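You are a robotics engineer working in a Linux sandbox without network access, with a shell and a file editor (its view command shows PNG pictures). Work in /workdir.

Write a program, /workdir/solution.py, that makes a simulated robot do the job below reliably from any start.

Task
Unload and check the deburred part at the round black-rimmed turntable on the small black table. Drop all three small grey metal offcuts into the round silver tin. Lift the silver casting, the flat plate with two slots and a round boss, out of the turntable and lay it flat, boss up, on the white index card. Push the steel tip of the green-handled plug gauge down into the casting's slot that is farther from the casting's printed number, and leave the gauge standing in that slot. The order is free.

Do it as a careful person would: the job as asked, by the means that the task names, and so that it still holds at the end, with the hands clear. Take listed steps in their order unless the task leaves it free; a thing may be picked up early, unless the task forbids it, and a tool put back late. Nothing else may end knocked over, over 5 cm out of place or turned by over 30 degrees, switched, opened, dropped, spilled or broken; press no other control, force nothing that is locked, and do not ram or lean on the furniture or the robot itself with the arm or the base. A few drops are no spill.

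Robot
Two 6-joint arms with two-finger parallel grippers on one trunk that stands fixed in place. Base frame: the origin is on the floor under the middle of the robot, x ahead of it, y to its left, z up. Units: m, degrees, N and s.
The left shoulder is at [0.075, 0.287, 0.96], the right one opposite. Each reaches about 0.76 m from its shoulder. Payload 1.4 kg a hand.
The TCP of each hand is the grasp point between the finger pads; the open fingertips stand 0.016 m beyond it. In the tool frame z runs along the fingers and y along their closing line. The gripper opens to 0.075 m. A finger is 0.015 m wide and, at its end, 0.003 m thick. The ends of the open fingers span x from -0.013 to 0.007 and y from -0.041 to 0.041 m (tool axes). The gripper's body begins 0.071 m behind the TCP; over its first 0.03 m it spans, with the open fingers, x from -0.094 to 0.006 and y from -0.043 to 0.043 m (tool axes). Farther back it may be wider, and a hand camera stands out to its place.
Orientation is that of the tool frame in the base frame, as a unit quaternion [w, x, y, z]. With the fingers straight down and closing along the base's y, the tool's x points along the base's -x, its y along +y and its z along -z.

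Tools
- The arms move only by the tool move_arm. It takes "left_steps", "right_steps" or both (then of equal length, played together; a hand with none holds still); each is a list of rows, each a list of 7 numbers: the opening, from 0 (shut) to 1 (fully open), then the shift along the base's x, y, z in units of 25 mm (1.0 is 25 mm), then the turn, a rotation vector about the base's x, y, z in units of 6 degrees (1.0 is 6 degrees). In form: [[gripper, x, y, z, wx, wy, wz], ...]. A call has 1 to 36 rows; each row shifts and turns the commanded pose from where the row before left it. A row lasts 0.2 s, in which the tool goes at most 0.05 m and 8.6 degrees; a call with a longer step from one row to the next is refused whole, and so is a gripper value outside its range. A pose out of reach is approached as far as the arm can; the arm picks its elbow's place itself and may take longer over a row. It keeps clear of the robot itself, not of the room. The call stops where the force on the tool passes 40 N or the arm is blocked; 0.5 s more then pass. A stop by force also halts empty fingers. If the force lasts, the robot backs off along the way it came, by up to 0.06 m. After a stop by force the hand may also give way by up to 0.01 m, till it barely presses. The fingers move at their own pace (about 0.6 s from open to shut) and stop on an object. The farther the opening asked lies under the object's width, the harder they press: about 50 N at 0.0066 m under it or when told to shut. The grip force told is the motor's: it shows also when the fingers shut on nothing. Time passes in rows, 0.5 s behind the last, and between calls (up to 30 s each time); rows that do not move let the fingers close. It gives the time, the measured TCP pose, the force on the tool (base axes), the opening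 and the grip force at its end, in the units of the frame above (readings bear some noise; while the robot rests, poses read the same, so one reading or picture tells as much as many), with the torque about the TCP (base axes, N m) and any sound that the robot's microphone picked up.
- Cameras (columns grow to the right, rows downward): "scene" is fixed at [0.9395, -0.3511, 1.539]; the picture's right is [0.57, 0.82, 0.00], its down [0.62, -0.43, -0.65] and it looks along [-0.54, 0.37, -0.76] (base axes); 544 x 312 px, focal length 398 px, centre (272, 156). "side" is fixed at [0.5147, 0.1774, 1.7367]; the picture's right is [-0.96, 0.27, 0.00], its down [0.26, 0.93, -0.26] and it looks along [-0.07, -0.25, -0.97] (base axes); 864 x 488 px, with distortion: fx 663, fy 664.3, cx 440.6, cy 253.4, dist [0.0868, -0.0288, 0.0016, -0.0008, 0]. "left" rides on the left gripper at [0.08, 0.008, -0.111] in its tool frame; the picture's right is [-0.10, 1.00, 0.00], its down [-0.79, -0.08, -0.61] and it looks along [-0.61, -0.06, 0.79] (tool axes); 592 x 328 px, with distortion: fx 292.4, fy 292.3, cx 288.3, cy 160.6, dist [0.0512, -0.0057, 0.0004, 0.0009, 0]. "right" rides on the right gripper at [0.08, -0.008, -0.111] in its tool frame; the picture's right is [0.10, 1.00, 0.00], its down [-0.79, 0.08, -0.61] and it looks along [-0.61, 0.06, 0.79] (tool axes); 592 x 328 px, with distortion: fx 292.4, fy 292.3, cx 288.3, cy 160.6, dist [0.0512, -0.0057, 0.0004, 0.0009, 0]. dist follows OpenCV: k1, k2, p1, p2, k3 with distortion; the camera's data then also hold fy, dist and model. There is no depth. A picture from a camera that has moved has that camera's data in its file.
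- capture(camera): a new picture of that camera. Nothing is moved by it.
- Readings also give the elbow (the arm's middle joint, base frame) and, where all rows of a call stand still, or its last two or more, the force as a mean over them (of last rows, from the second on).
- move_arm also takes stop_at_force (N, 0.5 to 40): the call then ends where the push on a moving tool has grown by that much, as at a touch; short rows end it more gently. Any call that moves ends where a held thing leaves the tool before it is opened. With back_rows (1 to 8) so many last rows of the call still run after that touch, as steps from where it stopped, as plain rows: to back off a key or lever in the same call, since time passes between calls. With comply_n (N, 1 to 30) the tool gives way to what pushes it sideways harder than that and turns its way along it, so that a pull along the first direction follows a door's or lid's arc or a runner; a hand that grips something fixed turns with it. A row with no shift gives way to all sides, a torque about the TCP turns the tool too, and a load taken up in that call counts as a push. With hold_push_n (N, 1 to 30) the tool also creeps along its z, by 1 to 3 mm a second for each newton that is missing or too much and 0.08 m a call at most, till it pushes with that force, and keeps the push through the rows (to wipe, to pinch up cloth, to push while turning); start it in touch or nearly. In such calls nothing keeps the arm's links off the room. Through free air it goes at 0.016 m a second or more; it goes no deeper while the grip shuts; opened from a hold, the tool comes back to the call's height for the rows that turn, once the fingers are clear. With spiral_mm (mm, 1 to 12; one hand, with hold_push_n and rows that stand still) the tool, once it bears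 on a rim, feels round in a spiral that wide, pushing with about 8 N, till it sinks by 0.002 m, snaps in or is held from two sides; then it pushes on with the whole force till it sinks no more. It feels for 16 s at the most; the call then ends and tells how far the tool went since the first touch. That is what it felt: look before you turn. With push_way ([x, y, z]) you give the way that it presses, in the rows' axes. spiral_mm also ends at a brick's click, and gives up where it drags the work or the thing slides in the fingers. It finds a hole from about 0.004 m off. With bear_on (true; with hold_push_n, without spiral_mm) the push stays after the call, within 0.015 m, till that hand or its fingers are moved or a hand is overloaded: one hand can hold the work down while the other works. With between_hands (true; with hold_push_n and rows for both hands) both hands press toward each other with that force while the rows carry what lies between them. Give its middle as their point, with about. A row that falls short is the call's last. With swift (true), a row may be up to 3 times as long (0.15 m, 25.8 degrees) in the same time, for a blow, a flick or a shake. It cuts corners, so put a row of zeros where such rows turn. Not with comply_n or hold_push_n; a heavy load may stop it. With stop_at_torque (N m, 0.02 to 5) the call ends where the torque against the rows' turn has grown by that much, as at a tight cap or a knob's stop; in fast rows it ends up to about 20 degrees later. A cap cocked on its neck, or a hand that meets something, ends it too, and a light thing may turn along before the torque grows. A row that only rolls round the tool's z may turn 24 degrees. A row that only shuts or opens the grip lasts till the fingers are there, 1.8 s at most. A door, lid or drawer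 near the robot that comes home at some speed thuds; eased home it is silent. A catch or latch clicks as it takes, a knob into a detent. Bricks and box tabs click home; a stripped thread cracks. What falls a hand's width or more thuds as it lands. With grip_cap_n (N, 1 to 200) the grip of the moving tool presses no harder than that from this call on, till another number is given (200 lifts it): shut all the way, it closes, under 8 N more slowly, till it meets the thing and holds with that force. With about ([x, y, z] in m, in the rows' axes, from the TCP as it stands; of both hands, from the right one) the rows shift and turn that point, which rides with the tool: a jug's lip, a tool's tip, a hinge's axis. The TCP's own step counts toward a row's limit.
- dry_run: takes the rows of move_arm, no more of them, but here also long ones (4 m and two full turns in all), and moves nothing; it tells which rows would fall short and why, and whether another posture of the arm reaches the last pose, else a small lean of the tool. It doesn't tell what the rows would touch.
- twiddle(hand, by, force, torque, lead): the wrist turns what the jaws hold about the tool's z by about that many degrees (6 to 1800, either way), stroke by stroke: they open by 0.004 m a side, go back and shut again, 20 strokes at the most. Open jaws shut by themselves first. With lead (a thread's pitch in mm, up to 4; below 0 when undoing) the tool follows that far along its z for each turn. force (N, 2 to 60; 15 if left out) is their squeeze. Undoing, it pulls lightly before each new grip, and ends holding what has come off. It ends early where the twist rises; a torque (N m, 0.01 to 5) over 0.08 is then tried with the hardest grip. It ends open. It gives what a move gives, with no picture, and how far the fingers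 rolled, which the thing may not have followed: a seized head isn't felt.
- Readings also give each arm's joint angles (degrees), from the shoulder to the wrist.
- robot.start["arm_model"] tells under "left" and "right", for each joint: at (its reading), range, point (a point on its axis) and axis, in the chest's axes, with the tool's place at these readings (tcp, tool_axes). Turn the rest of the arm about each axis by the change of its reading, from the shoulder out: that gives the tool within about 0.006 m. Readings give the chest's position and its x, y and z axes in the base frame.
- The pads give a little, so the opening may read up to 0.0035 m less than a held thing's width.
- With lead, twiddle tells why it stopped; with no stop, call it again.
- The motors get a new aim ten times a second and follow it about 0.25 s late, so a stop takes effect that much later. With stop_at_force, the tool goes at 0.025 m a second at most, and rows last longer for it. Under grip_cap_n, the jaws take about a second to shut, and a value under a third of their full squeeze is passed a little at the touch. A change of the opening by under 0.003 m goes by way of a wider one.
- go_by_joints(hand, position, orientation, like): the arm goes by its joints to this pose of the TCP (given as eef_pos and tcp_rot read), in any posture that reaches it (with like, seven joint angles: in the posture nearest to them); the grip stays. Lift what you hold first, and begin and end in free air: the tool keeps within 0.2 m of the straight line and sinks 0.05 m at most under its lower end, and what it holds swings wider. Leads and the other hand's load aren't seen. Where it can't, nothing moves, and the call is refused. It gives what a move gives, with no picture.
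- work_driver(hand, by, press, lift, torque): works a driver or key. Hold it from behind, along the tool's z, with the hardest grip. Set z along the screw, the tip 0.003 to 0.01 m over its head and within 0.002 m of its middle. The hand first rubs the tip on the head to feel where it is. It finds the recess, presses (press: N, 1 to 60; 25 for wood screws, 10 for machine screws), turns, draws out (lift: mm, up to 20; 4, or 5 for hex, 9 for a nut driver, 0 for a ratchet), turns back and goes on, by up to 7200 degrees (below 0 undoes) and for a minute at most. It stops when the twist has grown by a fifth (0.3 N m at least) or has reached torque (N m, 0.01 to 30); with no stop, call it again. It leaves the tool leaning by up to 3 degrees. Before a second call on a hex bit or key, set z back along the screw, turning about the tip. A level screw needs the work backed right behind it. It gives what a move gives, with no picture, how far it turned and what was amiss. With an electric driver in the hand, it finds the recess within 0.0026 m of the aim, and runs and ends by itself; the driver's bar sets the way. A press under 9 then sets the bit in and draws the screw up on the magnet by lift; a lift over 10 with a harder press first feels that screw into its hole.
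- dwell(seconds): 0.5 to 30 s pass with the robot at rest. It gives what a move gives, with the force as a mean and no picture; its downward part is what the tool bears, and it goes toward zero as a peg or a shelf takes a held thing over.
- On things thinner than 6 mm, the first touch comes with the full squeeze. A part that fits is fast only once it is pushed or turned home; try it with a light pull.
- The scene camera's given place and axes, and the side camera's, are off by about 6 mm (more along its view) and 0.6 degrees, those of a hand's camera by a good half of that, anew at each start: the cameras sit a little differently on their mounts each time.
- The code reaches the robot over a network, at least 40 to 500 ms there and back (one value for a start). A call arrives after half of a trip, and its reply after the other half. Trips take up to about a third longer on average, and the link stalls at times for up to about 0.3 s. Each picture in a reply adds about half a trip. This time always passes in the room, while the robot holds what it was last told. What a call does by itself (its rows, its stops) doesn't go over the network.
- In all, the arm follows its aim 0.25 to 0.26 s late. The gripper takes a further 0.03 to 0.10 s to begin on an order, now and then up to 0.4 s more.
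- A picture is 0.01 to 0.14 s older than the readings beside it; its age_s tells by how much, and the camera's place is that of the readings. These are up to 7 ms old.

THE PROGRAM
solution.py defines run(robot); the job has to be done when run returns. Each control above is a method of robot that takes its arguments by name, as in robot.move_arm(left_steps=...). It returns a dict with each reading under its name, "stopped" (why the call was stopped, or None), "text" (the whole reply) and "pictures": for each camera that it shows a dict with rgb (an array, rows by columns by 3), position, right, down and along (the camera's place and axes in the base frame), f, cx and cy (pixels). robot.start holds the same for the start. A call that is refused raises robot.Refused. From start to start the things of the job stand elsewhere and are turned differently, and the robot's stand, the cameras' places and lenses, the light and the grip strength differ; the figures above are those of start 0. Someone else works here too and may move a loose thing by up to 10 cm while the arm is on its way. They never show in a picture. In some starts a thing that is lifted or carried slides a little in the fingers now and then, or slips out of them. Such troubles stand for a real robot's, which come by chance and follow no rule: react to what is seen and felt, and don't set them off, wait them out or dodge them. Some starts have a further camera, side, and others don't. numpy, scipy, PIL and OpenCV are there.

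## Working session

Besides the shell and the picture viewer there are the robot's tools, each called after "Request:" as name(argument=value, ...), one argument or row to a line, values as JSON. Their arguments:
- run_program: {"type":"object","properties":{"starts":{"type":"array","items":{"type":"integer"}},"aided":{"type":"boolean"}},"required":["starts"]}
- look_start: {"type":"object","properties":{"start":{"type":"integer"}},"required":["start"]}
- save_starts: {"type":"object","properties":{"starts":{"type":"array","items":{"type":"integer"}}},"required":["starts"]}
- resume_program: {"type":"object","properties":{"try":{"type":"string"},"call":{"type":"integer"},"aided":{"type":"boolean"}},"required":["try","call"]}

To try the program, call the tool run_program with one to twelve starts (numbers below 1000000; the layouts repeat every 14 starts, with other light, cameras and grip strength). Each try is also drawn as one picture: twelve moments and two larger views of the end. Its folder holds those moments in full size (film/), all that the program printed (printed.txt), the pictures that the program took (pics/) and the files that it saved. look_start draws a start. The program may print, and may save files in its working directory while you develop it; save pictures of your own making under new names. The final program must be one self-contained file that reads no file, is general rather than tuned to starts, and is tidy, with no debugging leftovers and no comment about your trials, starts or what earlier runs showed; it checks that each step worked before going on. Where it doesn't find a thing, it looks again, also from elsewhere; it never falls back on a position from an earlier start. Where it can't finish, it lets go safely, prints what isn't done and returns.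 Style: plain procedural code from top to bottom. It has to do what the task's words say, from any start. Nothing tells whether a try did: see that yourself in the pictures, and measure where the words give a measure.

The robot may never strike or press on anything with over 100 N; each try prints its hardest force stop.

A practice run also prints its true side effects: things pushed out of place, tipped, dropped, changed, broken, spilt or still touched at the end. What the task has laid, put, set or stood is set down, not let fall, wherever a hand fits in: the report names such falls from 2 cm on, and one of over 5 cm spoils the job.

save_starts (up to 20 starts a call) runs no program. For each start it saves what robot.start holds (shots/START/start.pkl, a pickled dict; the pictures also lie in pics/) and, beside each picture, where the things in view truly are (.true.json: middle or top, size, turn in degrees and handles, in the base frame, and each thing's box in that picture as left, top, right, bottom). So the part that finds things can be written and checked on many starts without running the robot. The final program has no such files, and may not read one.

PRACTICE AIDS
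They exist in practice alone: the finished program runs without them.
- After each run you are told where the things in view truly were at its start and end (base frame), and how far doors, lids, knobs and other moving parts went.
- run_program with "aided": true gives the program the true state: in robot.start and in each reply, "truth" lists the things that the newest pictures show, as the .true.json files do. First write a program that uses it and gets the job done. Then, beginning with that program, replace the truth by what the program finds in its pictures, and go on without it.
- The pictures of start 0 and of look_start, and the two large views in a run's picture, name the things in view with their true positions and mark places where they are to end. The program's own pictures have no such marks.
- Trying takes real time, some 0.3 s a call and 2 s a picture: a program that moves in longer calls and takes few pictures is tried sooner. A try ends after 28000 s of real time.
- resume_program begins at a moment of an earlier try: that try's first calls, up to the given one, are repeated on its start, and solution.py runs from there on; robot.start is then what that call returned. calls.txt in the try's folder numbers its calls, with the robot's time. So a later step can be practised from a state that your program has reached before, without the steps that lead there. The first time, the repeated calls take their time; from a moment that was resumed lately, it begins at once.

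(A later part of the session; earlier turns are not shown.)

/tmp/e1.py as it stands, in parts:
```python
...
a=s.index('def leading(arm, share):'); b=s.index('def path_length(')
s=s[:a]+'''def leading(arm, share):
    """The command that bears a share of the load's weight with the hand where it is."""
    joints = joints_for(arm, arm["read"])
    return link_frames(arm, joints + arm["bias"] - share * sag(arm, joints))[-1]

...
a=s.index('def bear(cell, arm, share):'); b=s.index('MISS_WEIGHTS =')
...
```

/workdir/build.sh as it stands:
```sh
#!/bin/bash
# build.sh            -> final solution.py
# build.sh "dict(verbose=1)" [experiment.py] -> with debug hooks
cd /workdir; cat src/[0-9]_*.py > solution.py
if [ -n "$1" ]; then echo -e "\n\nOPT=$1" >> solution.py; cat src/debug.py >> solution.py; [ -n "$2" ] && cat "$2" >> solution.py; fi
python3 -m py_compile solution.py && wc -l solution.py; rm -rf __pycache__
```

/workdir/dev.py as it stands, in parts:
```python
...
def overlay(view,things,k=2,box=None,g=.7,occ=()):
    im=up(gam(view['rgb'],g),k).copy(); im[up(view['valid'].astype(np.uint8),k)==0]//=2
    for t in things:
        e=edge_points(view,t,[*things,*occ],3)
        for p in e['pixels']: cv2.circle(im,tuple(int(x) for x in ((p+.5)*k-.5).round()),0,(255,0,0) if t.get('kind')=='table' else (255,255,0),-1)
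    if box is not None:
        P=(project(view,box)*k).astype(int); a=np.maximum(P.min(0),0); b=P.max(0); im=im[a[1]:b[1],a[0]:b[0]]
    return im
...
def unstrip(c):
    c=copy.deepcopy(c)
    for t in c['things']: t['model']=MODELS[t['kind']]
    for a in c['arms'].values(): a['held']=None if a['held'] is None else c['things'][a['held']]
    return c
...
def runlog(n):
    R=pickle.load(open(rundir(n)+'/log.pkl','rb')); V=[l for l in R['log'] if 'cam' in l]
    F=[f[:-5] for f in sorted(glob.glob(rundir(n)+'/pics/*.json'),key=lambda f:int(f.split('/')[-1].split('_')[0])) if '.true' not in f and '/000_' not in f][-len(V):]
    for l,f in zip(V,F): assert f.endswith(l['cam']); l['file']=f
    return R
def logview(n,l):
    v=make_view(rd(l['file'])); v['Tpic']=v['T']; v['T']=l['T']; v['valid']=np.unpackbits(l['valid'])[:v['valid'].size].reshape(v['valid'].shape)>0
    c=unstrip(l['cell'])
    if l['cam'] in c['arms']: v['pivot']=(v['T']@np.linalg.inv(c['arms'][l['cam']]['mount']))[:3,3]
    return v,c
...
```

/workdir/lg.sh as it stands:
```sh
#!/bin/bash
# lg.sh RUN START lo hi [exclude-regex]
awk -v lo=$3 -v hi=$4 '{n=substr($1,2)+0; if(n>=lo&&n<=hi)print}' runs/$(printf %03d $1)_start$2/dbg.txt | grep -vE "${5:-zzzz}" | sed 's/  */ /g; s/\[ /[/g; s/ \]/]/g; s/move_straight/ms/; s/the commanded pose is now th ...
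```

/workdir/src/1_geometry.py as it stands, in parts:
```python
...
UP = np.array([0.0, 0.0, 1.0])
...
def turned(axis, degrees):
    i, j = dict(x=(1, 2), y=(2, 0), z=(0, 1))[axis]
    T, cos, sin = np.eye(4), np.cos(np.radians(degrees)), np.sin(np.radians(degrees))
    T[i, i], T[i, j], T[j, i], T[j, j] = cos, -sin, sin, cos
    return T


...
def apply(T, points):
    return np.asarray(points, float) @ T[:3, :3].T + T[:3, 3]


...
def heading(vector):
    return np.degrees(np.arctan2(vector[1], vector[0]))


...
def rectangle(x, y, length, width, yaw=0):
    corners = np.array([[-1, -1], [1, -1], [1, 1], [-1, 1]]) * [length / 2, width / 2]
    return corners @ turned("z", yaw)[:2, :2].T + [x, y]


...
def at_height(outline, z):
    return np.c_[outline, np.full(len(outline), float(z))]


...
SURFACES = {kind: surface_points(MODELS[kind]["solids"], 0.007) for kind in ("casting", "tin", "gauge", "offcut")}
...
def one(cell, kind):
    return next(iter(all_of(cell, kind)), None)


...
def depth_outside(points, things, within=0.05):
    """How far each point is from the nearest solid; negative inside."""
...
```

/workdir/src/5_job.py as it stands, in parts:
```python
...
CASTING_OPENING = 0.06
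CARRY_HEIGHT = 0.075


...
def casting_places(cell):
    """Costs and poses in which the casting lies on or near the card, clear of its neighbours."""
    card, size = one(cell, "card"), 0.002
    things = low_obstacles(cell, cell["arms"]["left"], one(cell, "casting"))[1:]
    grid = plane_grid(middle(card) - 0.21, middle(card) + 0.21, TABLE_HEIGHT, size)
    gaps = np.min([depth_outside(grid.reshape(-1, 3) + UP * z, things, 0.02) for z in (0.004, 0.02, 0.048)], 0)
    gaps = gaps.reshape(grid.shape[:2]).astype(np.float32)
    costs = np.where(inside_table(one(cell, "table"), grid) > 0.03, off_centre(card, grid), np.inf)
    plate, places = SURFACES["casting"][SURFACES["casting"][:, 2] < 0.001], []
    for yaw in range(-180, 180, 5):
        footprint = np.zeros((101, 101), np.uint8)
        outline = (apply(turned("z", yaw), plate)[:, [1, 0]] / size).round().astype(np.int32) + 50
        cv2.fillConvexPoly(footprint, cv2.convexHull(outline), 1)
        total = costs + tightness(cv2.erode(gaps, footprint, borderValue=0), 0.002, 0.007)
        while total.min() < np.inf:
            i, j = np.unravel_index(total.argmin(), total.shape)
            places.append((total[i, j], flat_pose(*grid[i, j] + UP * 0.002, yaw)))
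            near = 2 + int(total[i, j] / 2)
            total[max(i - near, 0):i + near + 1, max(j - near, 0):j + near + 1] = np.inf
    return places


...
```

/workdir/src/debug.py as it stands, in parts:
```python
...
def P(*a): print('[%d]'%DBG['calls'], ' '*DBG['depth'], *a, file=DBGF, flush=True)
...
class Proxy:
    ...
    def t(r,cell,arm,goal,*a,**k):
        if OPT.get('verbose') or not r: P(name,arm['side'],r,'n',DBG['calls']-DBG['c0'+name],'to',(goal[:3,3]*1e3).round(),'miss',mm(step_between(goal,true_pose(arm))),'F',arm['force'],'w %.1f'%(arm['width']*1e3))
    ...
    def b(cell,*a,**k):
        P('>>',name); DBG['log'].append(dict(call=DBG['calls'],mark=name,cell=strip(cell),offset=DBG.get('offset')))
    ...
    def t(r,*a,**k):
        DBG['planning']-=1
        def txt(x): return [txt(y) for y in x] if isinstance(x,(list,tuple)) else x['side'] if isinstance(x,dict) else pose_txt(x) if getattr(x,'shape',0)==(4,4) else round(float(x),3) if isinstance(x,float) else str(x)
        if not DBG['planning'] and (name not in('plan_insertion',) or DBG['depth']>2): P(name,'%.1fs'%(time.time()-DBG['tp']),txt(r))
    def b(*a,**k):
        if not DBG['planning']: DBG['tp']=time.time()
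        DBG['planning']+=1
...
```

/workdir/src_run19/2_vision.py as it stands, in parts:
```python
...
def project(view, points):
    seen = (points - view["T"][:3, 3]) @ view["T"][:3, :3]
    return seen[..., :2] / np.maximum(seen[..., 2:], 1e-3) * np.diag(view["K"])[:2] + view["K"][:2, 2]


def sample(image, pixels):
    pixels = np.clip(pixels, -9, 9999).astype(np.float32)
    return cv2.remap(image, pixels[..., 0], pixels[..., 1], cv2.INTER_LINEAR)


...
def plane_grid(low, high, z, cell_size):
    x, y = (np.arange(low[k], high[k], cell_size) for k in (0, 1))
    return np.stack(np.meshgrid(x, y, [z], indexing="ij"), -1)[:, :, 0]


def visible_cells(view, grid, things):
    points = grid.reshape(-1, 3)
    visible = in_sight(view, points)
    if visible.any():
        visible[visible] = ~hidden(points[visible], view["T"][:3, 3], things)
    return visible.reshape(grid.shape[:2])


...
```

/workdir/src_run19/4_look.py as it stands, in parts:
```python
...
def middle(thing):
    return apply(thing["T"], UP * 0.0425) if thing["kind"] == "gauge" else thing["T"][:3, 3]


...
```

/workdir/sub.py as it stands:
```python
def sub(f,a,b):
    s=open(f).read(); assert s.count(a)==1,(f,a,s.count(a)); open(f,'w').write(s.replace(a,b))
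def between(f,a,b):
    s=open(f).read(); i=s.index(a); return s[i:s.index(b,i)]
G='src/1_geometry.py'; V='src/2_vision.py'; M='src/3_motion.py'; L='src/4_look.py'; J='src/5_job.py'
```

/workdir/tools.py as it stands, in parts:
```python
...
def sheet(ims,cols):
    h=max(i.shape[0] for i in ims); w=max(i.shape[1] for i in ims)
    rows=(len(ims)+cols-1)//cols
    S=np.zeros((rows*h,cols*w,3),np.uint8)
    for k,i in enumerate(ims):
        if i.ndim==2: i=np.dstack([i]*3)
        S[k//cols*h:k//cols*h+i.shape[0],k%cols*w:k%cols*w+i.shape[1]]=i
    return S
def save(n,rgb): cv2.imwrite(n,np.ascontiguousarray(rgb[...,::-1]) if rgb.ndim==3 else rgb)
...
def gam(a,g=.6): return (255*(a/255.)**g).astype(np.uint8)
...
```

View /workdir/v/a.png

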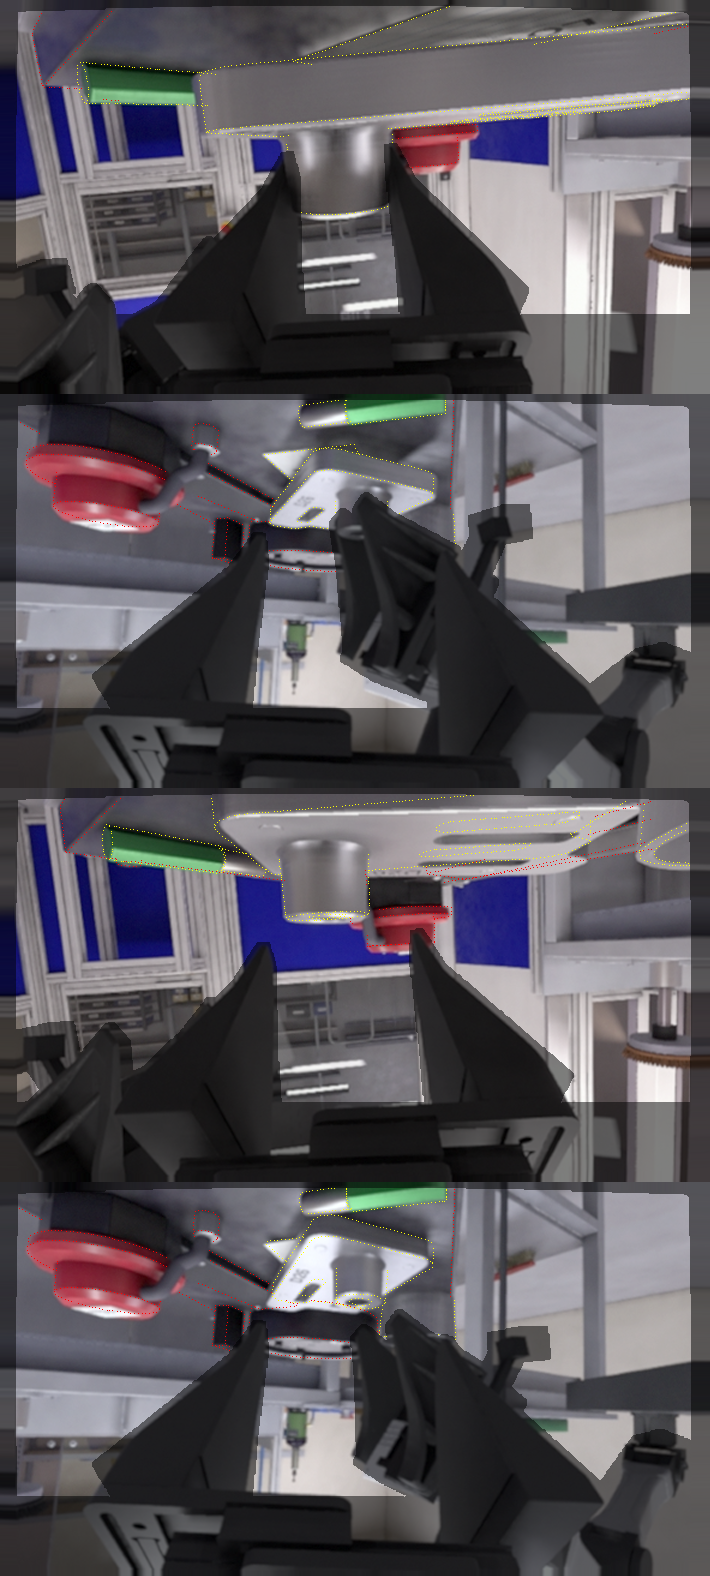

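```bash
cd /workdir && cat > t34.py <<'EOF'
from dev import *
R=runlog('23:14')
for l in R['log']:
    if l.get('cam') in('right','side') and l['call'] in (96,104,106,126,128,135,139):
        c=unstrip(l['cell']); t=one(c,'casting'); tab=one(c,'table'); P=apply(t['T'],SURFACES['casting']); P=P[SURFACES['casting'][:,2]<.001]; P[:,2]=.745
        tr=[x for x in l['truth'] if x['name']=='finished casting']
        print(l['call'],'gap %.1f'%(depth_outside(P,[dict(tab,model=dict(solids=tab['model']['solids'][1:]))]).min()*1e3),(apply(t['T'],UP*.023)*1e3).round(1),'yaw %.1f'%heading(t['T'][:3,0]),tr and (tr[0]['centre'],tr[0]['yaw']),'table',(tab['T'][:3,3]*1e3).round(1),'%.2f'%heading(tab['T'][:3,0]))
EOF
python3 t34.py; W=170 ./lg.sh 23 24 195 260 'view|confirm|ms |move_str|travel.*True' | head -50
```

```text
96 gap 9.5 [ 577.7 -173.5  836.1] yaw -120.2 ([0.57, -0.166, 0.839], -121.0) table [665.5  25.8 740. ] -0.12
104 gap 8.5 [ 576.3 -175.3  780.7] yaw -125.8 ([0.567, -0.172, 0.78], -126.0) table [665.5  25.8 740. ] -0.12
106 gap 8.5 [ 576.3 -175.3  780.7] yaw -125.8 ([0.567, -0.172, 0.78], -126.0) table [665.5  25.8 740. ] -0.12
126 gap 8.3 [ 576.7 -173.8  765.6] yaw -125.0 ([0.573, -0.17, 0.769], -125.0) table [665.5  25.8 740. ] -0.12
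128 gap 8.3 [ 576.7 -173.8  765.6] yaw -125.0 ([0.573, -0.17, 0.769], -125.0) table [665.5  25.8 740. ] -0.12
135 gap 4.4 [ 579.8 -175.9  769.3] yaw -125.1 ([0.573, -0.17, 0.769], -125.0) table [665.5  25.8 740. ] -0.12
139 gap 4.3 [ 579.9 -175.8  769.4] yaw -125.1 ([0.573, -0.17, 0.769], -125.0) table [665.5  25.8 740. ] -0.12
[201] approach -> True
[202] take gauge True w 14.6 err[-0.3 -0.5 -0.2] yaw 134/-134.0 tilt 90.0/90 F [-2.2 -1.1 1.5]
[206] measure_load True sup ['0.77/75', '0.41/22', '0.38/30'] err[-0.2 -0.1 -2.] yaw 152/-134.0 tilt 92.3/89 grip [0.2 0.2 0.3] [1.5 2.7 1.1] w 14.6
[206] plan_insertion 0.0s [0.002, ['[548. -7. 820.] az 32 lean 58 side -0']]
[207] !! stopped in row 8 (right hand): the held thing left the tool; 
[208] travel right False n 2 to [548. -7. 855.] miss [-31. -108.7 -16.1] [-89.3 1.8 54.2] F [-1.6 0.1 0.2] w 0.1
[208] bring_gauge -> False
[208] >> survey
[209] plan_watch 0.1s ['[481. -169. 853.] az -13 lean 0 side 0']
[212] plan_watch 0.2s ['[483. -153. 846.] az -13 lean 16 side 0']
[214] plan_watch 0.3s ['[614. -56. 842.] az 6 lean 40 side 0']
[216] plan_watch 6.6s ['[445. 42. 846.] az 10 lean 16 side 0']
[219] plan_watch 0.1s ['[465. 243. 868.] az -40 lean 0 side 0']
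[221] plan_watch 0.2s ['[659. 270. 843.] az -3 lean 32 side 0']
[225] survey
[225] . table [651. 170. 740.] sure 0.00 unseen
[225] . casting [571. -30. 766.] sure 0.88 err[-1. -0.6 0.9] yaw -110/-110.0 tilt 0.4/0
[225] . tin [493. 86. 765.] sure 0.78 err[0.7 -0.1 0.1] yaw 2/-135.0 tilt 0.2/0
[225] . card [570. -29. 740.] sure 1.03 err[-0.6 -0.7 -0.5] yaw 95/-85.0 tilt 0.2/0
[225] . gauge [529. -143. 761.] sure 0.62 err[-9. -6.2 14.4] yaw 139/51.0 tilt 97.8/90
[225] plan_gauge_grasp 0.3s [inf, 'None']
[225] plan_gauge_turn 4.2s ['right', '[-55. 0. 10.] az 0 lean 90 side 0', '[555. -183. 747.] az -45 lean -90 side 0']
[225] >> turn_gauge
[232] MISSING gauge 0.07/117 err[-9. -6.2 14.4] yaw 139/51.0 tilt 97.8/90
[232] find_again gauge True err[-0.6 0.1 -0.1] yaw 77/51.0 tilt 90.0/90
[232] MOVED
[232] . table [651. 170. 740.] sure 0.00 unseen
[232] . casting [571. -30. 766.] sure 0.88 err[-1. -0.6 0.9] yaw -110/-110.0 tilt 0.4/0
[232] . tin [493. 86. 765.] sure 0.78 err[0.7 -0.1 0.1] yaw 2/-135.0 tilt 0.2/0
[232] . card [570. -29. 740.] sure 1.03 err[-0.6 -0.7 -0.5] yaw 95/-85.0 tilt 0.2/0
[232] . gauge [538. -137. 747.] sure 0.64 err[-0.6 0.1 -0.1] yaw 77/51.0 tilt 90.0/90
[232] approach -> False
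[232] take gauge False w 29.2 err[-0.6 0.1 -0.1] yaw 77/51.0 tilt 90.0/90 F [-7.8 -3.7 -0.1]
[232] plan_gauge_grasp 0.2s [inf, 'None']
[232] plan_gauge_turn 14.0s ['right', '[-41. 0. 20.] az 0 lean 78 side 0', '[563. -192. 747.] az -45 lean -90 side 0']
[232] >> turn_gauge
[239] approach -> True
[240] take gauge True w 14.6 err[0.3 -1.1 -0.2] yaw 85/51.0 tilt 90.0/90 F [-7.1 -1.7 1.4]
[244] measure_load True sup ['0.64/84', '0.16/7', '0.00/0'] err[2.2 -1.3 -4.4] yaw 121/51.0 tilt 92.4/90 grip [-2.6 1. 3.] [0.1 -2.8 -0.1] w 14.6
[249] measure_load True sup ['0.73/84', '0.20/9', '0.00/0'] err[2.5 -2.3 -5.3] yaw -122/45.0 tilt 89.9/87 grip [-0.3 -0. 1.] [-0.4 0. 0.1] w 14.6
[253] lower -> True
[258] leave -> None
[258] plan_gauge_grasp 0.0s [0.051, ['right', '[57. -0. 53.] az -180 lean 55 side -0']]
[258] >> insert_gauge
[259] plan_watch 2.1s ['[609. 102. 859.] az -61 lean 40 side 0']
```

```bash
cd /workdir && cat > t35.py <<'EOF'
from dev import *
n='23:14'; R=runlog(n); ims=[]
l135=[l for l in R['log'] if l['call']==139 and 'cam' in l][0]; cast=one(unstrip(l135['cell']),'casting'); T0=one(unstrip(l135['cell']),'table')['T']
P=apply(cast['T'],SURFACES['casting'][SURFACES['casting'][:,2]<.001]); print('high corner',(P[P[:,2].argmax()]*1e3).round(1),'low',(P[P[:,2].argmin()]*1e3).round(1))
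H=cv2.convexHull(P[:,:2].astype(np.float32))[:,0]
best=[]
for l in R['log']:
    if l.get('cam') in('left','right') and l['call']<75:
        v,c=logview(n,l); p=np.array([[.63,-.12,.742]]); px=project(v,p)
        if visible_cells(v,p[None],c['things']).all(): best.append((np.linalg.norm(p-v['T'][:3,3]),l['call'],v,c))
print([(round(b[0],2),b[1]) for b in best])
for d,k,v,c in sorted(best,key=lambda b:b[0])[:4]:
    g=plane_grid((.53,-.24),(.71,-.04),.74,.0004); im=gam(sample(v['rgb'].astype(np.float32),project(v,g)).clip(0,255).astype(np.uint8),.5).copy()
    f=lambda Q: ((Q[:,[1,0]]-[-.24,.53])/.0004).round().astype(np.int32)
    cv2.polylines(im,[f(H)],True,(255,255,0)); cv2.polylines(im,[f(apply(T0,at_height(rectangle(35.7,-169.3,155,58.2,-78.4)/1000,0))[:,:2])],True,(255,0,0)); ims.append(im)
save('v/a.png',sheet(ims,2))
EOF
python3 t35.py
```

```text
high corner [ 662.8 -129.9  752.6] low [ 501.2 -219.7  740.4]
[(0.33, 3), (0.29, 5), (0.28, 35), (0.28, 45), (0.3, 51), (0.3, 61)]
```

View /workdir/v/a.png

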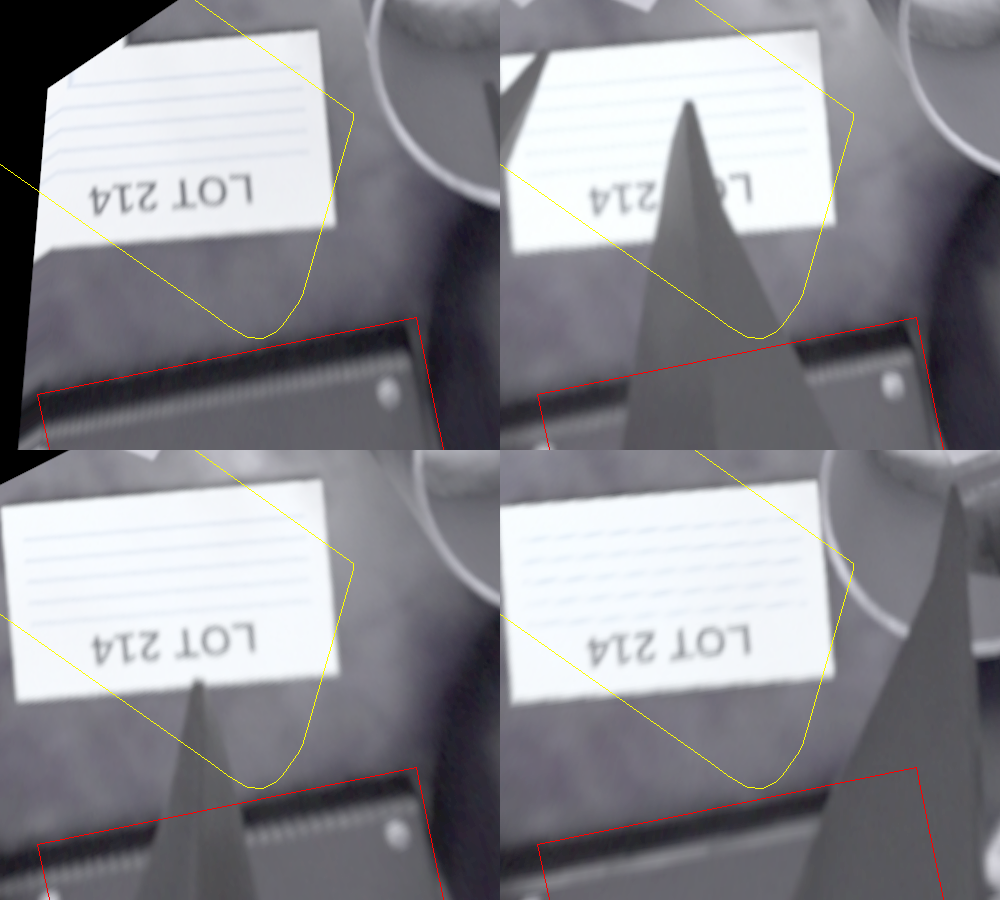

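```bash
cd /workdir && sed -n '/^def casting_model/,/^def tin_model/p' src/1_geometry.py; grep -A12 '"finished casting"' shots/0/pics/000_side.true.json | tr -d '\n ' | cut -c1-400; echo; python3 - <<'EOF'
from dev import *
n='23:14'; R=runlog(n); ims=[]
for k in (135,139,129,130):
    L=[l for l in R['log'] if l['call']==k and 'cam' in l]
    if L:
        v,c=logview(n,L[0]); ims.append(overlay(v,c['things'],1.2))
L=[l for l in R['log'] if l['call']==137 and 'cam' in l][0]; v,c=logview(n,L); t=one(c,'casting')
ims.append(overlay(v,c['things'],4,middle(t)+np.array(list(product((-1,1),repeat=3)))*[.13,.13,.02]))
save('v/a.png',sheet(ims,2))
EOF
```

```text
def casting_model():
    """The origin is under the plate's middle, and x points to the boss."""
    body = [(83.6, -49.7, 14.8), (83.6, 49.7, 14.8), (-70, 49.7, 3), (-60.1, -49.7, 5)]
    tab = [(-84.6, 49.7, 12.7), (-84.6, 18.5, 12.7), (-65.8, 6.9, 3)]
    outline, thickness = rounded(body[:2] + tab + body[3:]), PLATE * 1000
    slots = [rounded([(-53, y - 6.5, 4.4), (1.2, y - 6.5, 6.4), (1.2, y + 6.5, 6.4), (-53, y + 6.5, 4.4)])
             for y in (-20, 20)]
    return model([walls(outline, 0, thickness), marking(circle(48.3, 0.4, 9), 45, DARK_INSIDE),
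                  walls(circle(48.3, 0.4, 20.6), thickness + 3, 45, circle(48.3, 0.4, 19.5), foot=False)]
                 + [marking(slot, thickness, DARK_INSIDE) for slot in slots],
                 [prism(rounded(body), 0, thickness), prism(outline[10:25], 0, thickness),
                  prism(circle(48.3, 0.4, 20, 18), thickness, 45)])


def tin_model():
{"time_s":0.0,"things":[{"name":"sprueoffcut","centre":[0.509,-0.227,0.744],"size":[0.023,0.014,0.008],"yaw":-135.0,"tilt":0,"foot_top_z":[0.74,0.748],"box":[369,165,382,180]},{"name":"offcuttin","centre":[0.499,-0.053,0.765],"size":[0.09,0.088,0.05],"yaw":-135.0,"tilt":0,"foot_top_z":[0.74,0.79],"box":[378,235,439,299]},{"name":"sprueoffcut","centre":[0.512,-0.181,0.744],"size":[0.023,0.014,0.008
```

View /workdir/v/a.png

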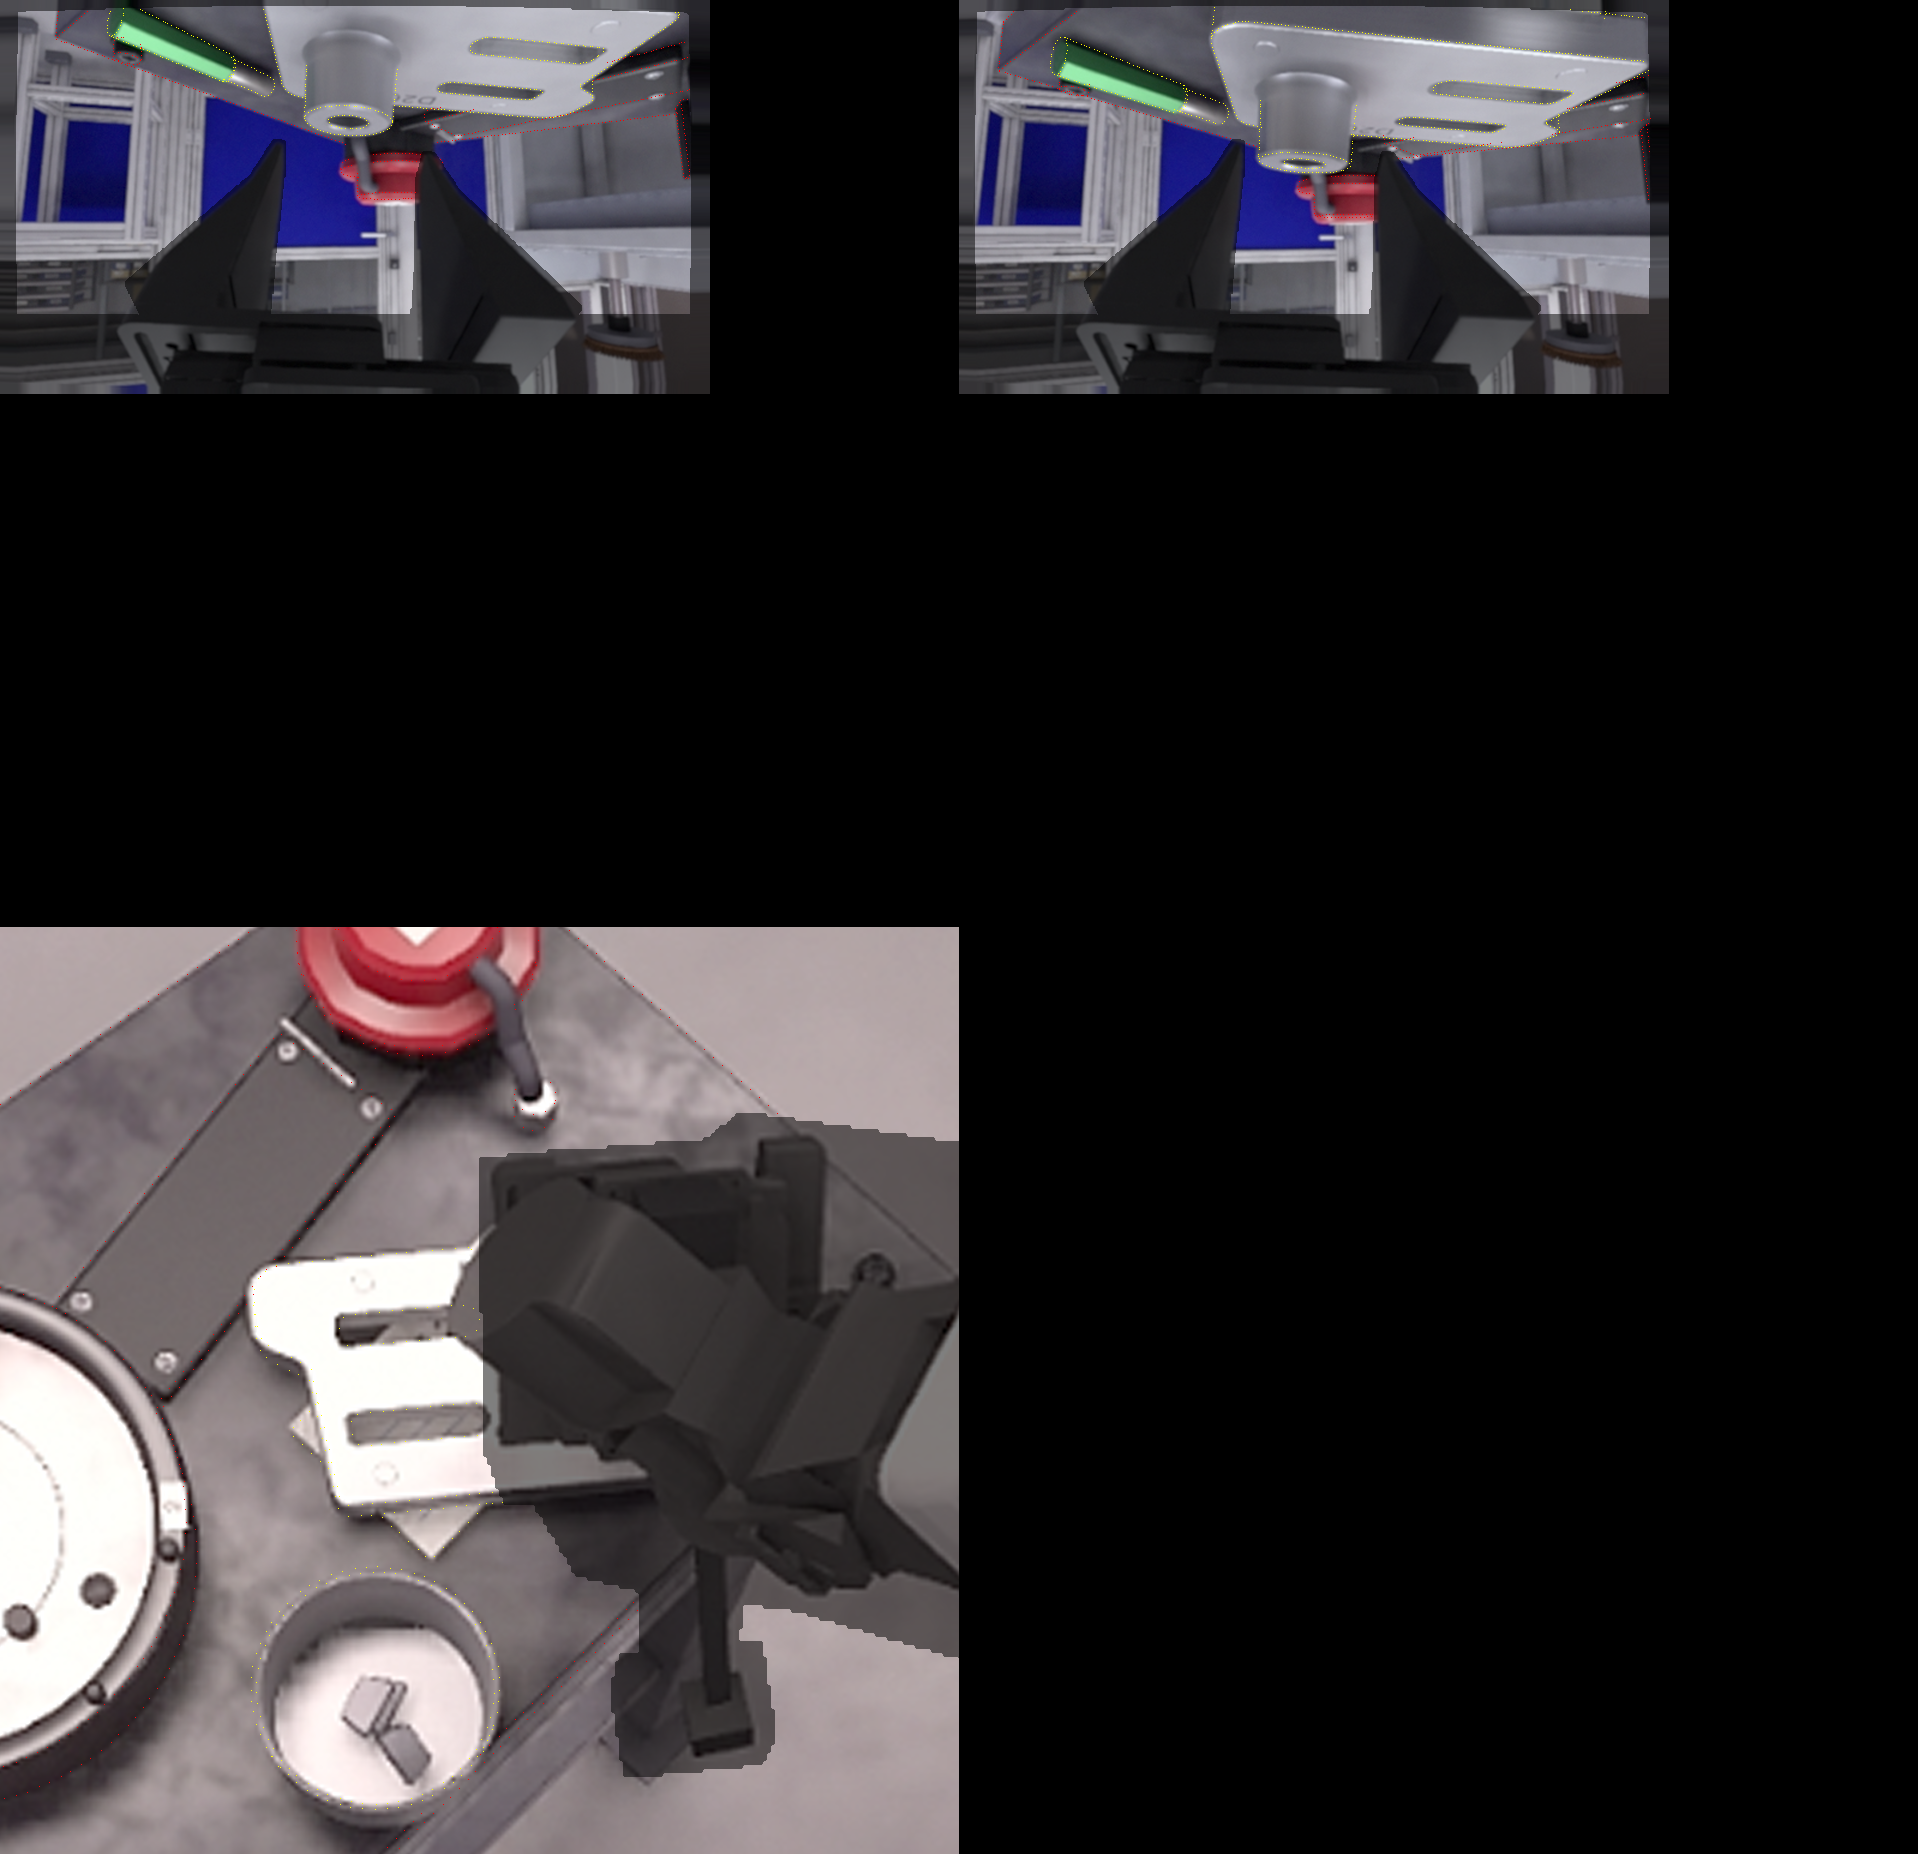

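```bash
cd /workdir && cat > e1.py <<'EOF'
from sub import *
sub(J,'''    plate, places = SURFACES["casting"][SURFACES["casting"][:, 2] < 0.001], []
''','''    places = []
''')
sub(J,'apply(turned("z", yaw), plate)','apply(turned("z", yaw), CASTING_CORNERS)')
sub(J,'''CARRY_HEIGHT = 0.075
''','''CASTING_CORNERS = at_height(np.array([(84, -50), (84, 50), (-85, 50), (-85, 7), (-62, -50)]) / 1000, 0)
CARRY_HEIGHT = 0.075
''')
sub(J,'borderValue=0), 0.002, 0.007)','borderValue=0), 0.002, 0.008)')
EOF
python3 e1.py; rm e1.py; cat src/4_look.py
```

```text
# ---------------------------------------------------------------- finding things

ON_TABLE = pose(UP * TABLE_HEIGHT)
SLIDING = spread(4, 6, 0.2, 0.1)
GAUGE_LYING = raised(ON_TABLE, 0.007) @ turned("y", -90) @ pose(-UP * HANDLE_MIDDLE)
LEAST_SUPPORT = dict(casting=0.4, tin=0.35, card=0.5, gauge=0.3, offcut=0.3)

# How things rest, with the yaws to try: as they usually do, and as they may after a fall.
RESTS = dict(casting=[(raised(ON_TABLE, height), range(0, 360, 4)) for height in (0.057, 0.001)],
             card=[(ON_TABLE, range(0, 180, 3))],
             tin=[(ON_TABLE, [0])],
             offcut=[(raised(ON_TABLE, 0.004), range(0, 360, 12))])
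ODD_RESTS = dict(casting=[(raised(ON_TABLE, half * np.sin(np.radians(slope))) @ turned(axis, sign * slope),
                           range(0, 360, 5))
                          for (axis, half), slope, sign in product((("x", 0.05), ("y", 0.084)), (10, 23), (1, -1))],
                 offcut=[(raised(ON_TABLE, 0.007) @ turned("x", turn), range(0, 180, 12)) for turn in (90, -90)])


def middle(thing):
    return apply(thing["T"], UP * 0.0425) if thing["kind"] == "gauge" else thing["T"][:3, 3]


def freedom(thing):
    """How a thing's pose may differ from a guess."""
    return spread(4, 4, 3, 4) if middle(thing)[2] > TABLE_HEIGHT + 0.008 else SLIDING


def gauge_pose(centre, axis):
    """The gauge with the middle of its handle at a point, and its x as nearly upward as can be."""
    across = unit(np.cross(axis, UP + [1e-3, 0, 0]))
    return pose(centre - HANDLE_MIDDLE * axis, np.c_[np.cross(across, axis), across, axis])


def gauge_guesses(views, region, things, heights):
    """Poses of the gauge, tip either way, along the greenest patches at some heights over the table."""
    points = np.vstack([plane_grid(*region, TABLE_HEIGHT + height, 0.0025).reshape(-1, 3) for height in heights])
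    green = np.array([sample(view["tone"], project(view, points.reshape(len(heights), -1, 3)))[..., 3].ravel()
                      * in_sight(view, points) for view in views])
    some = green.max(0) > 0.3
    if not some.any():
        return []
    points, guesses = points[some], []
    visible = np.array([visible_cells(view, points[None], things)[0] for view in views])
    green = (green[:, some] * visible).sum(0) / (visible.sum(0) + 0.5)
    for _ in range(2):
        near = np.linalg.norm(points - points[green.argmax()], axis=1) < 0.06
        handle = points[near & (green > max(green.max() * (0.5 if len(heights) == 1 else 0.75), 0.2))]
        if len(handle) > 25:
            axis = np.linalg.svd(handle - handle.mean(0), full_matrices=False)[2][0]
            guesses += [gauge_pose(handle.mean(0), axis * way) for way in (1, -1)]
        green[near] = 0
    return guesses


def search(cell, kind, views, things, odd=False):
    """Things of a kind that the views show on the table in usual or in odd poses, best first."""
    table = one(cell, "table")
    corners = apply(table["T"], at_height(TABLE_TOP / 1000, 0))
    region, small = (corners.min(0), corners.max(0)), kind == "offcut"
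    if kind == "gauge":
        guesses = gauge_guesses(views, region, things, np.arange(0.007, 0.09, 0.004) if odd else [0.007])
    else:
        cell_size, count = (0.0015, 16) if small else (0.003, 1 if odd else 3)
        guesses = [T for rest, yaws in (ODD_RESTS if odd else RESTS).get(kind, [])
                   for T in scan(views, kind, rest, region, yaws, things, cell_size, 0.015, count)]
    found = []
    for T in guesses:
        thing = new_thing(kind, T)
        overlap = (depth_outside(apply(T, SURFACES[kind]), things) < -0.002).mean()
        if inside_table(table, middle(thing)) > 0 and overlap < (0.3 if odd and not small else 0.05):
            thing["support"] = refine(views, thing, things, freedom(thing), search=not small)[0] - 0.05 * odd
            found.append(thing)
    return sorted((thing for thing in found if thing["support"] > LEAST_SUPPORT[kind]), key=lambda t: -t["support"])


def find_table(views):
    """The table, with the views corrected by it; None if they don't show it."""
    found = []
    for view in views:
        for T in scan([view], "table", ON_TABLE, ((0.1, -0.7), (1.1, 0.6)), range(-44, 45, 2), [], 0.004, 0.04, 3):
            table = new_thing("table", T)
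            found.append((refine([view], table, [], spread(6, 1.5, 6, 0.6))[0], table))
    value, table = max(found, key=lambda f: f[0], default=(0, None))
    if value < 0.4:
        return None
    table["T"] = flat_pose(*table["T"][:2, 3], TABLE_HEIGHT, heading(table["T"][:3, 0]))
    free = [(view, view["T"], spread(6, 0.6)) for view in views] + [(table, table["T"], spread(20, 3, 0.1, 0.01))]
    for view in views:
        register(view, [table], spread(8, 0.8))
    fit(views, [table], free, (2, 1.5, 1.2, 1))
    return table


def find_again(cell, kind, views, odd=False):
    """Search the table for a thing of a kind and enter it; what isn't found is no longer sure."""
    thing = one(cell, kind)
    rest = [other for other in others(cell, thing) if other["sure"] or other["kind"] != "offcut"]
    found = search(cell, kind, views, rest)
    if odd and not (found and found[0]["support"] > 1.5 * LEAST_SUPPORT[kind]):
        found = sorted(found + search(cell, kind, views, rest, odd), key=lambda other: -other["support"])
    if thing:
        thing.update(found[0] if found else dict(sure=False))
    else:
        cell["things"] += found[:1]


def is_in_tin(cell, thing):
    return any(distance(thing["T"], tin["T"]) < 0.045 for tin in all_of(cell, "tin"))


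def offcut_likeness(cell, views, offcut):
    """How much a find looks like an offcut: with edges both along and across it, and brighter than the table."""
    things, edges, ratios = cell["things"], offcut["model"]["edges"], []
    along = np.abs(unit(edges[:, 3:6] - edges[:, :3])[:, 0]) > 0.9
    parts = [dict(offcut, model=dict(offcut["model"], edges=edges[some])) for some in (along, ~along)]
    grid = apply(one(cell, "table")["T"], plane_grid((-0.18, -0.35), (0.12, 0.09), 0, 0.01))
    for view in views:
        tones = [sample(view["tone"], project(view, points))[visible_cells(view, points, things), :3]
                 for points in (middle(offcut)[None, None] + UP * 0.004, grid)]
        if all(map(len, tones)):
            ratios.append(tones[0].mean() / np.median(tones[1]))
    brighter = np.clip(np.mean(ratios or 1) - 1, -0.3, 0.25)
    return np.mean([support(views, [part], things)[0] for part in parts]) + brighter / 2


def find_offcuts(cell, views, odd):
    """Enter the offcuts that lie on the table; if three surveys in a row show none, count those in the tin."""
    cell["things"], found = others(cell, *[thing for thing in all_of(cell, "offcut") if not is_held(cell, thing)]), []
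    wanted = cell["offcuts left"] - len(all_of(cell, "offcut"))
    for oddly in (False, True)[:(1 + odd) * (wanted > 0)]:
        found += search(cell, "offcut", views, cell["things"], oddly)
    found = [dict(thing, support=offcut_likeness(cell, views, thing)) for thing in found]
    found = sorted((thing for thing in found if thing["support"] > 0.44), key=lambda thing: -thing["support"])
    found = [thing for k, thing in enumerate(found) if all(distance(thing["T"], b["T"]) > 0.012 for b in found[:k])]
    cell["things"] += [thing for thing in found if not is_in_tin(cell, thing)][:wanted]
    cell["blank surveys"] = 0 if all_of(cell, "offcut") else cell["blank surveys"] + 1
    if cell["blank surveys"] >= 3:
        cell["offcuts left"] = np.clip(3 - len(found), 0, cell["offcuts left"])


def is_covered(cell, thing):
    """Whether a thing is the card, with the casting lying on it."""
    casting = one(cell, "casting")
    return thing["kind"] == "card" and is_known(cell, "casting") and distance(thing["T"], casting["T"]) < 0.04


def confirm(cell, thing, views, deviations):
    """Correct a thing's pose where the views show it. It is no longer sure if they should show it but don't."""
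    if is_covered(cell, thing):
        return thing["sure"]
    trial = dict(thing)
    value, count = refine(views, trial, others(cell, thing), deviations)
    if value > LEAST_SUPPORT[thing["kind"]] and count > 12:
        thing.update(T=trial["T"], sure=True)
    elif count > (20 if thing["kind"] == "offcut" else 30):
        thing["sure"] = False
    return thing["sure"]


def all_in_place(cell, views):
    """Check the loose things against new views, and find those again that someone has moved."""
    in_place = True
    for thing in others(cell, one(cell, "table")):
        if not thing["sure"] or support(views, [thing], others(cell, thing))[0] > LEAST_SUPPORT[thing["kind"]]:
            continue
        before = thing["T"]
        if not confirm(cell, thing, views, freedom(thing)):
            if thing["kind"] == "offcut":
                found = search(cell, "offcut", views, others(cell, thing))
                found = [other for other in found if distance(other["T"], before) < 0.13 and not is_in_tin(cell, other)]
                thing.update(found[0] if found else {})
            else:
                find_again(cell, thing["kind"], views)
        in_place &= thing["sure"] and distance(thing["T"], before) < 0.005
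    return in_place


# ---------------------------------------------------------------- looking

RAILS = 262    # the picture row from which on a hand's camera sees its own gripper
SURVEY_SPOTS = [[(-0.12, -0.28), (-0.11, -0.14), (-0.12, 0.03)],
                [(-0.05, -0.30), (-0.14, -0.20), (0.02, -0.12), (-0.15, -0.04), (0.02, 0.05)],
                [(-0.16, -0.34), (0.07, -0.21), (-0.17, -0.12), (-0.18, 0.06), (0.08, 0.09)]]


def camera_mount(arm, picture):
    """Where a hand's camera truly sits in the tool frame, by the outline of the open fingers."""
    view = make_view(picture)
    view["T"] = np.linalg.inv(arm["read"]) @ view["T"]
    view["pivot"], view["valid"][RAILS:] = view["T"][:3, 3], False
    given = view["T"]
    value, _ = register(view, [dict(model=finger_outline(), T=np.eye(4))], spread(3, 0.35))
    return view["T"] if value > 0.4 else given


def capture(cell, camera):
    return make_view(cell["robot"].capture(camera=camera)["pictures"][camera])


def mask_arms(view, arms):
    for arm in arms:
        for part in arm_body(arm):
            mask_out(view, part)
    return view


def fixed_views(cell):
    return [mask_arms(dict(capture(cell, name), T=T), cell["arms"].values()) for name, T in cell["cameras"].items()]


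def hand_view(cell, arm):
    """A picture from a hand's camera; the things in it correct where the hand is taken to be."""
    view, T = capture(cell, arm["side"]), true_pose(arm)
    view.update(T=T @ arm["mount"], pivot=T[:3, 3])
    view["valid"][RAILS:] = False
    mask_out(view, dict(T=T, model=dict(solids=hand_at(T, arm["width"])["model"]["solids"][:4])))
    mask_arms(view, [other_arm(cell, arm)])
    landmarks = [thing for thing in cell["things"] if thing["sure"]]
    expected, rest = view["T"], others(cell, *landmarks)
    for deviations in (spread(2.5, 0.6), spread(7, 2))[len(arm["samples"]) < 2:]:
        view["T"] = expected
        value, count = register(view, landmarks, deviations, rest)
        if value > 0.4 and count > 15:
            information = fit([view], landmarks, [(view, expected, deviations)], (1.2,), rest)
            covariance = np.linalg.inv(information / 4 + np.diag(spread(30, 8) ** -2.0))
            error = step_between(arm["read"], view["T"] @ np.linalg.inv(arm["mount"]))
            learn_error(arm, error, covariance + np.diag(spread(0.4, 0.1) ** 2))
            break
    view["T"] = true_pose(arm) @ arm["mount"]
    if arm["held"]:
        arm["held"]["T"] = true_pose(arm) @ arm["grip"]
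    return view


def all_views(cell):
    """Views from the hands that are out over the table, then from the fixed cameras."""
    return [*(hand_view(cell, arm) for arm in cell["arms"].values() if not is_parked(cell, arm)), *fixed_views(cell)]


def is_parked(cell, arm):
    return distance(true_pose(arm), parking_pose(cell, arm)) < 0.04


def park(cell, arm):
    """Take an empty hand back beside the trunk, out of the other's way."""
    if not arm["held"] and not is_parked(cell, arm) and not travel(cell, arm, parking_pose(cell, arm), within=0.02):
        withdraw(cell, arm, 0.05)
        travel(cell, arm, parking_pose(cell, arm), within=0.02)


def plan_watch(cell, arm, targets, away, things, turn=0, along=None):
    """A hand pose whose camera sees some points from about that far away, if wished along a heading."""
    centre, options = targets.mean(0), []
    outward = heading(centre - arm["base"])
    for swing, lean, farther, aside in product(range(-75, 76, 15), range(0, 50, 8), (0, 0.04, 0.1), (0, -0.4, 0.4)):
        T = hand_pose(outward + swing, lean)
        sight = (T @ arm["mount"])[:3, :3] @ unit(np.array([aside, -0.27, 1]))
        T = pose(centre - (away + farther) * sight - apply(T, arm["mount"][:3, 3])) @ T
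        askew = abs(swing - turn) / 60 if along is None else 4 * abs(sight @ turned("z", along)[:3, 1])
        options.append((askew + lean / 40 + farther / 0.05 + 2 * abs(aside), T))

    def penalty(T):
        if not reaches(arm, T):
            return np.inf
        narrow = tightness(clearance(arm, T, FULL_OPENING, things + [air_over_table(cell)]), 0.015, 0.03)
        return narrow if narrow == np.inf else narrow + 6 * hidden(targets, (T @ arm["mount"])[:3, 3], things).mean()

    return best_option(options, penalty)[1]


def watch(cell, arm, targets, away, avoid=(), **wishes):
    """Point a free hand's camera at some points, clear of further things to avoid."""
    plan = plan_watch(cell, arm, targets, away, obstacles(cell, arm) + list(avoid), **wishes)
    if plan and travel(cell, arm, *plan, within=0.02):
        set_opening(cell, arm, FULL_OPENING)
        return True
    return False


def survey(cell):
    """Look the table over with the free hands and the fixed cameras, from new places and where things were lost."""
    views, number, table = [], cell["surveys"], one(cell, "table")["T"]
    cell["surveys"] += 1
    lost = [thing for thing in cell["things"] if number and not thing["sure"] and not is_held(cell, thing)]
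    spots = SURVEY_SPOTS[number % 3] + [apply(np.linalg.inv(table), middle(thing))[:2] for thing in lost]
    for x, y in sorted(spots, key=lambda spot: spot[1]):
        arm = cell["arms"]["left" if y > -0.08 else "right"]
        if not arm["held"]:
            park(cell, other_arm(cell, arm))
            if watch(cell, arm, apply(table, [(x, y, 0.01)]), 0.24, turn=(0, 30, -30, 0)[number % 4]):
                views.append(hand_view(cell, arm))
    views += fixed_views(cell)
    for kind in ("casting", "tin", "card", "gauge"):
        thing = one(cell, kind)
        if not thing or not (is_held(cell, thing) or confirm(cell, thing, views, freedom(thing))):
            find_again(cell, kind, views, odd=number > 0)
    find_offcuts(cell, views, odd=number > 0)


def is_known(cell, *kinds):
    return all(one(cell, kind) and one(cell, kind)["sure"] for kind in kinds)


def look_for(cell, *kinds):
    """Survey the table, twice if need be, until the places of some kinds of things are sure."""
    for _ in range(2):
        if not is_known(cell, *kinds):
            survey(cell)
    return is_known(cell, *kinds)
```

Request:
save_starts(
  starts=[101,202,303,404,1005,2006,30007,40008,500009,600010,77777,88888],
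)

```text
shots/101: start.pkl, pics/000_scene.true.json, pics/000_right.true.json, pics/000_left.true.json, pics/000_side.true.json
shots/202: start.pkl, pics/000_scene.true.json, pics/000_right.true.json, pics/000_left.true.json, pics/000_side.true.json
shots/303: start.pkl, pics/000_scene.true.json, pics/000_right.true.json, pics/000_left.true.json, pics/000_side.true.json
shots/404: start.pkl, pics/000_scene.true.json, pics/000_right.true.json, pics/000_left.true.json, pics/000_side.true.json
shots/1005: start.pkl, pics/000_scene.true.json, pics/000_right.true.json, pics/000_left.true.json, pics/000_side.true.json
shots/2006: start.pkl, pics/000_scene.true.json, pics/000_right.true.json, pics/000_left.true.json, pics/000_side.true.json
shots/30007: start.pkl, pics/000_scene.true.json, pics/000_right.true.json, pics/000_left.true.json, pics/000_side.true.json
shots/40008: start.pkl, pics/000_scene.true.json, pics/000_right.true.json, pics/000_left.true.json, pics/000_side.true.json
shots/500009: start.pkl, pics/000_scene.true.json, pics/000_right.true.json, pics/000_left.true.json, pics/000_side.true.json
shots/600010: start.pkl, pics/000_scene.true.json, pics/000_right.true.json, pics/000_left.true.json, pics/000_side.true.json
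shots/77777: start.pkl, pics/000_scene.true.json, pics/000_right.true.json, pics/000_left.true.json, pics/000_side.true.json
shots/88888: start.pkl, pics/000_scene.true.json, pics/000_right.true.json, pics/000_left.true.json, pics/000_side.true.json
```

```bash
cd /workdir && ./build.sh "dict(verbose=1,noside=1)"; cp -r src src_run24
```

```text
2087 solution.py
```

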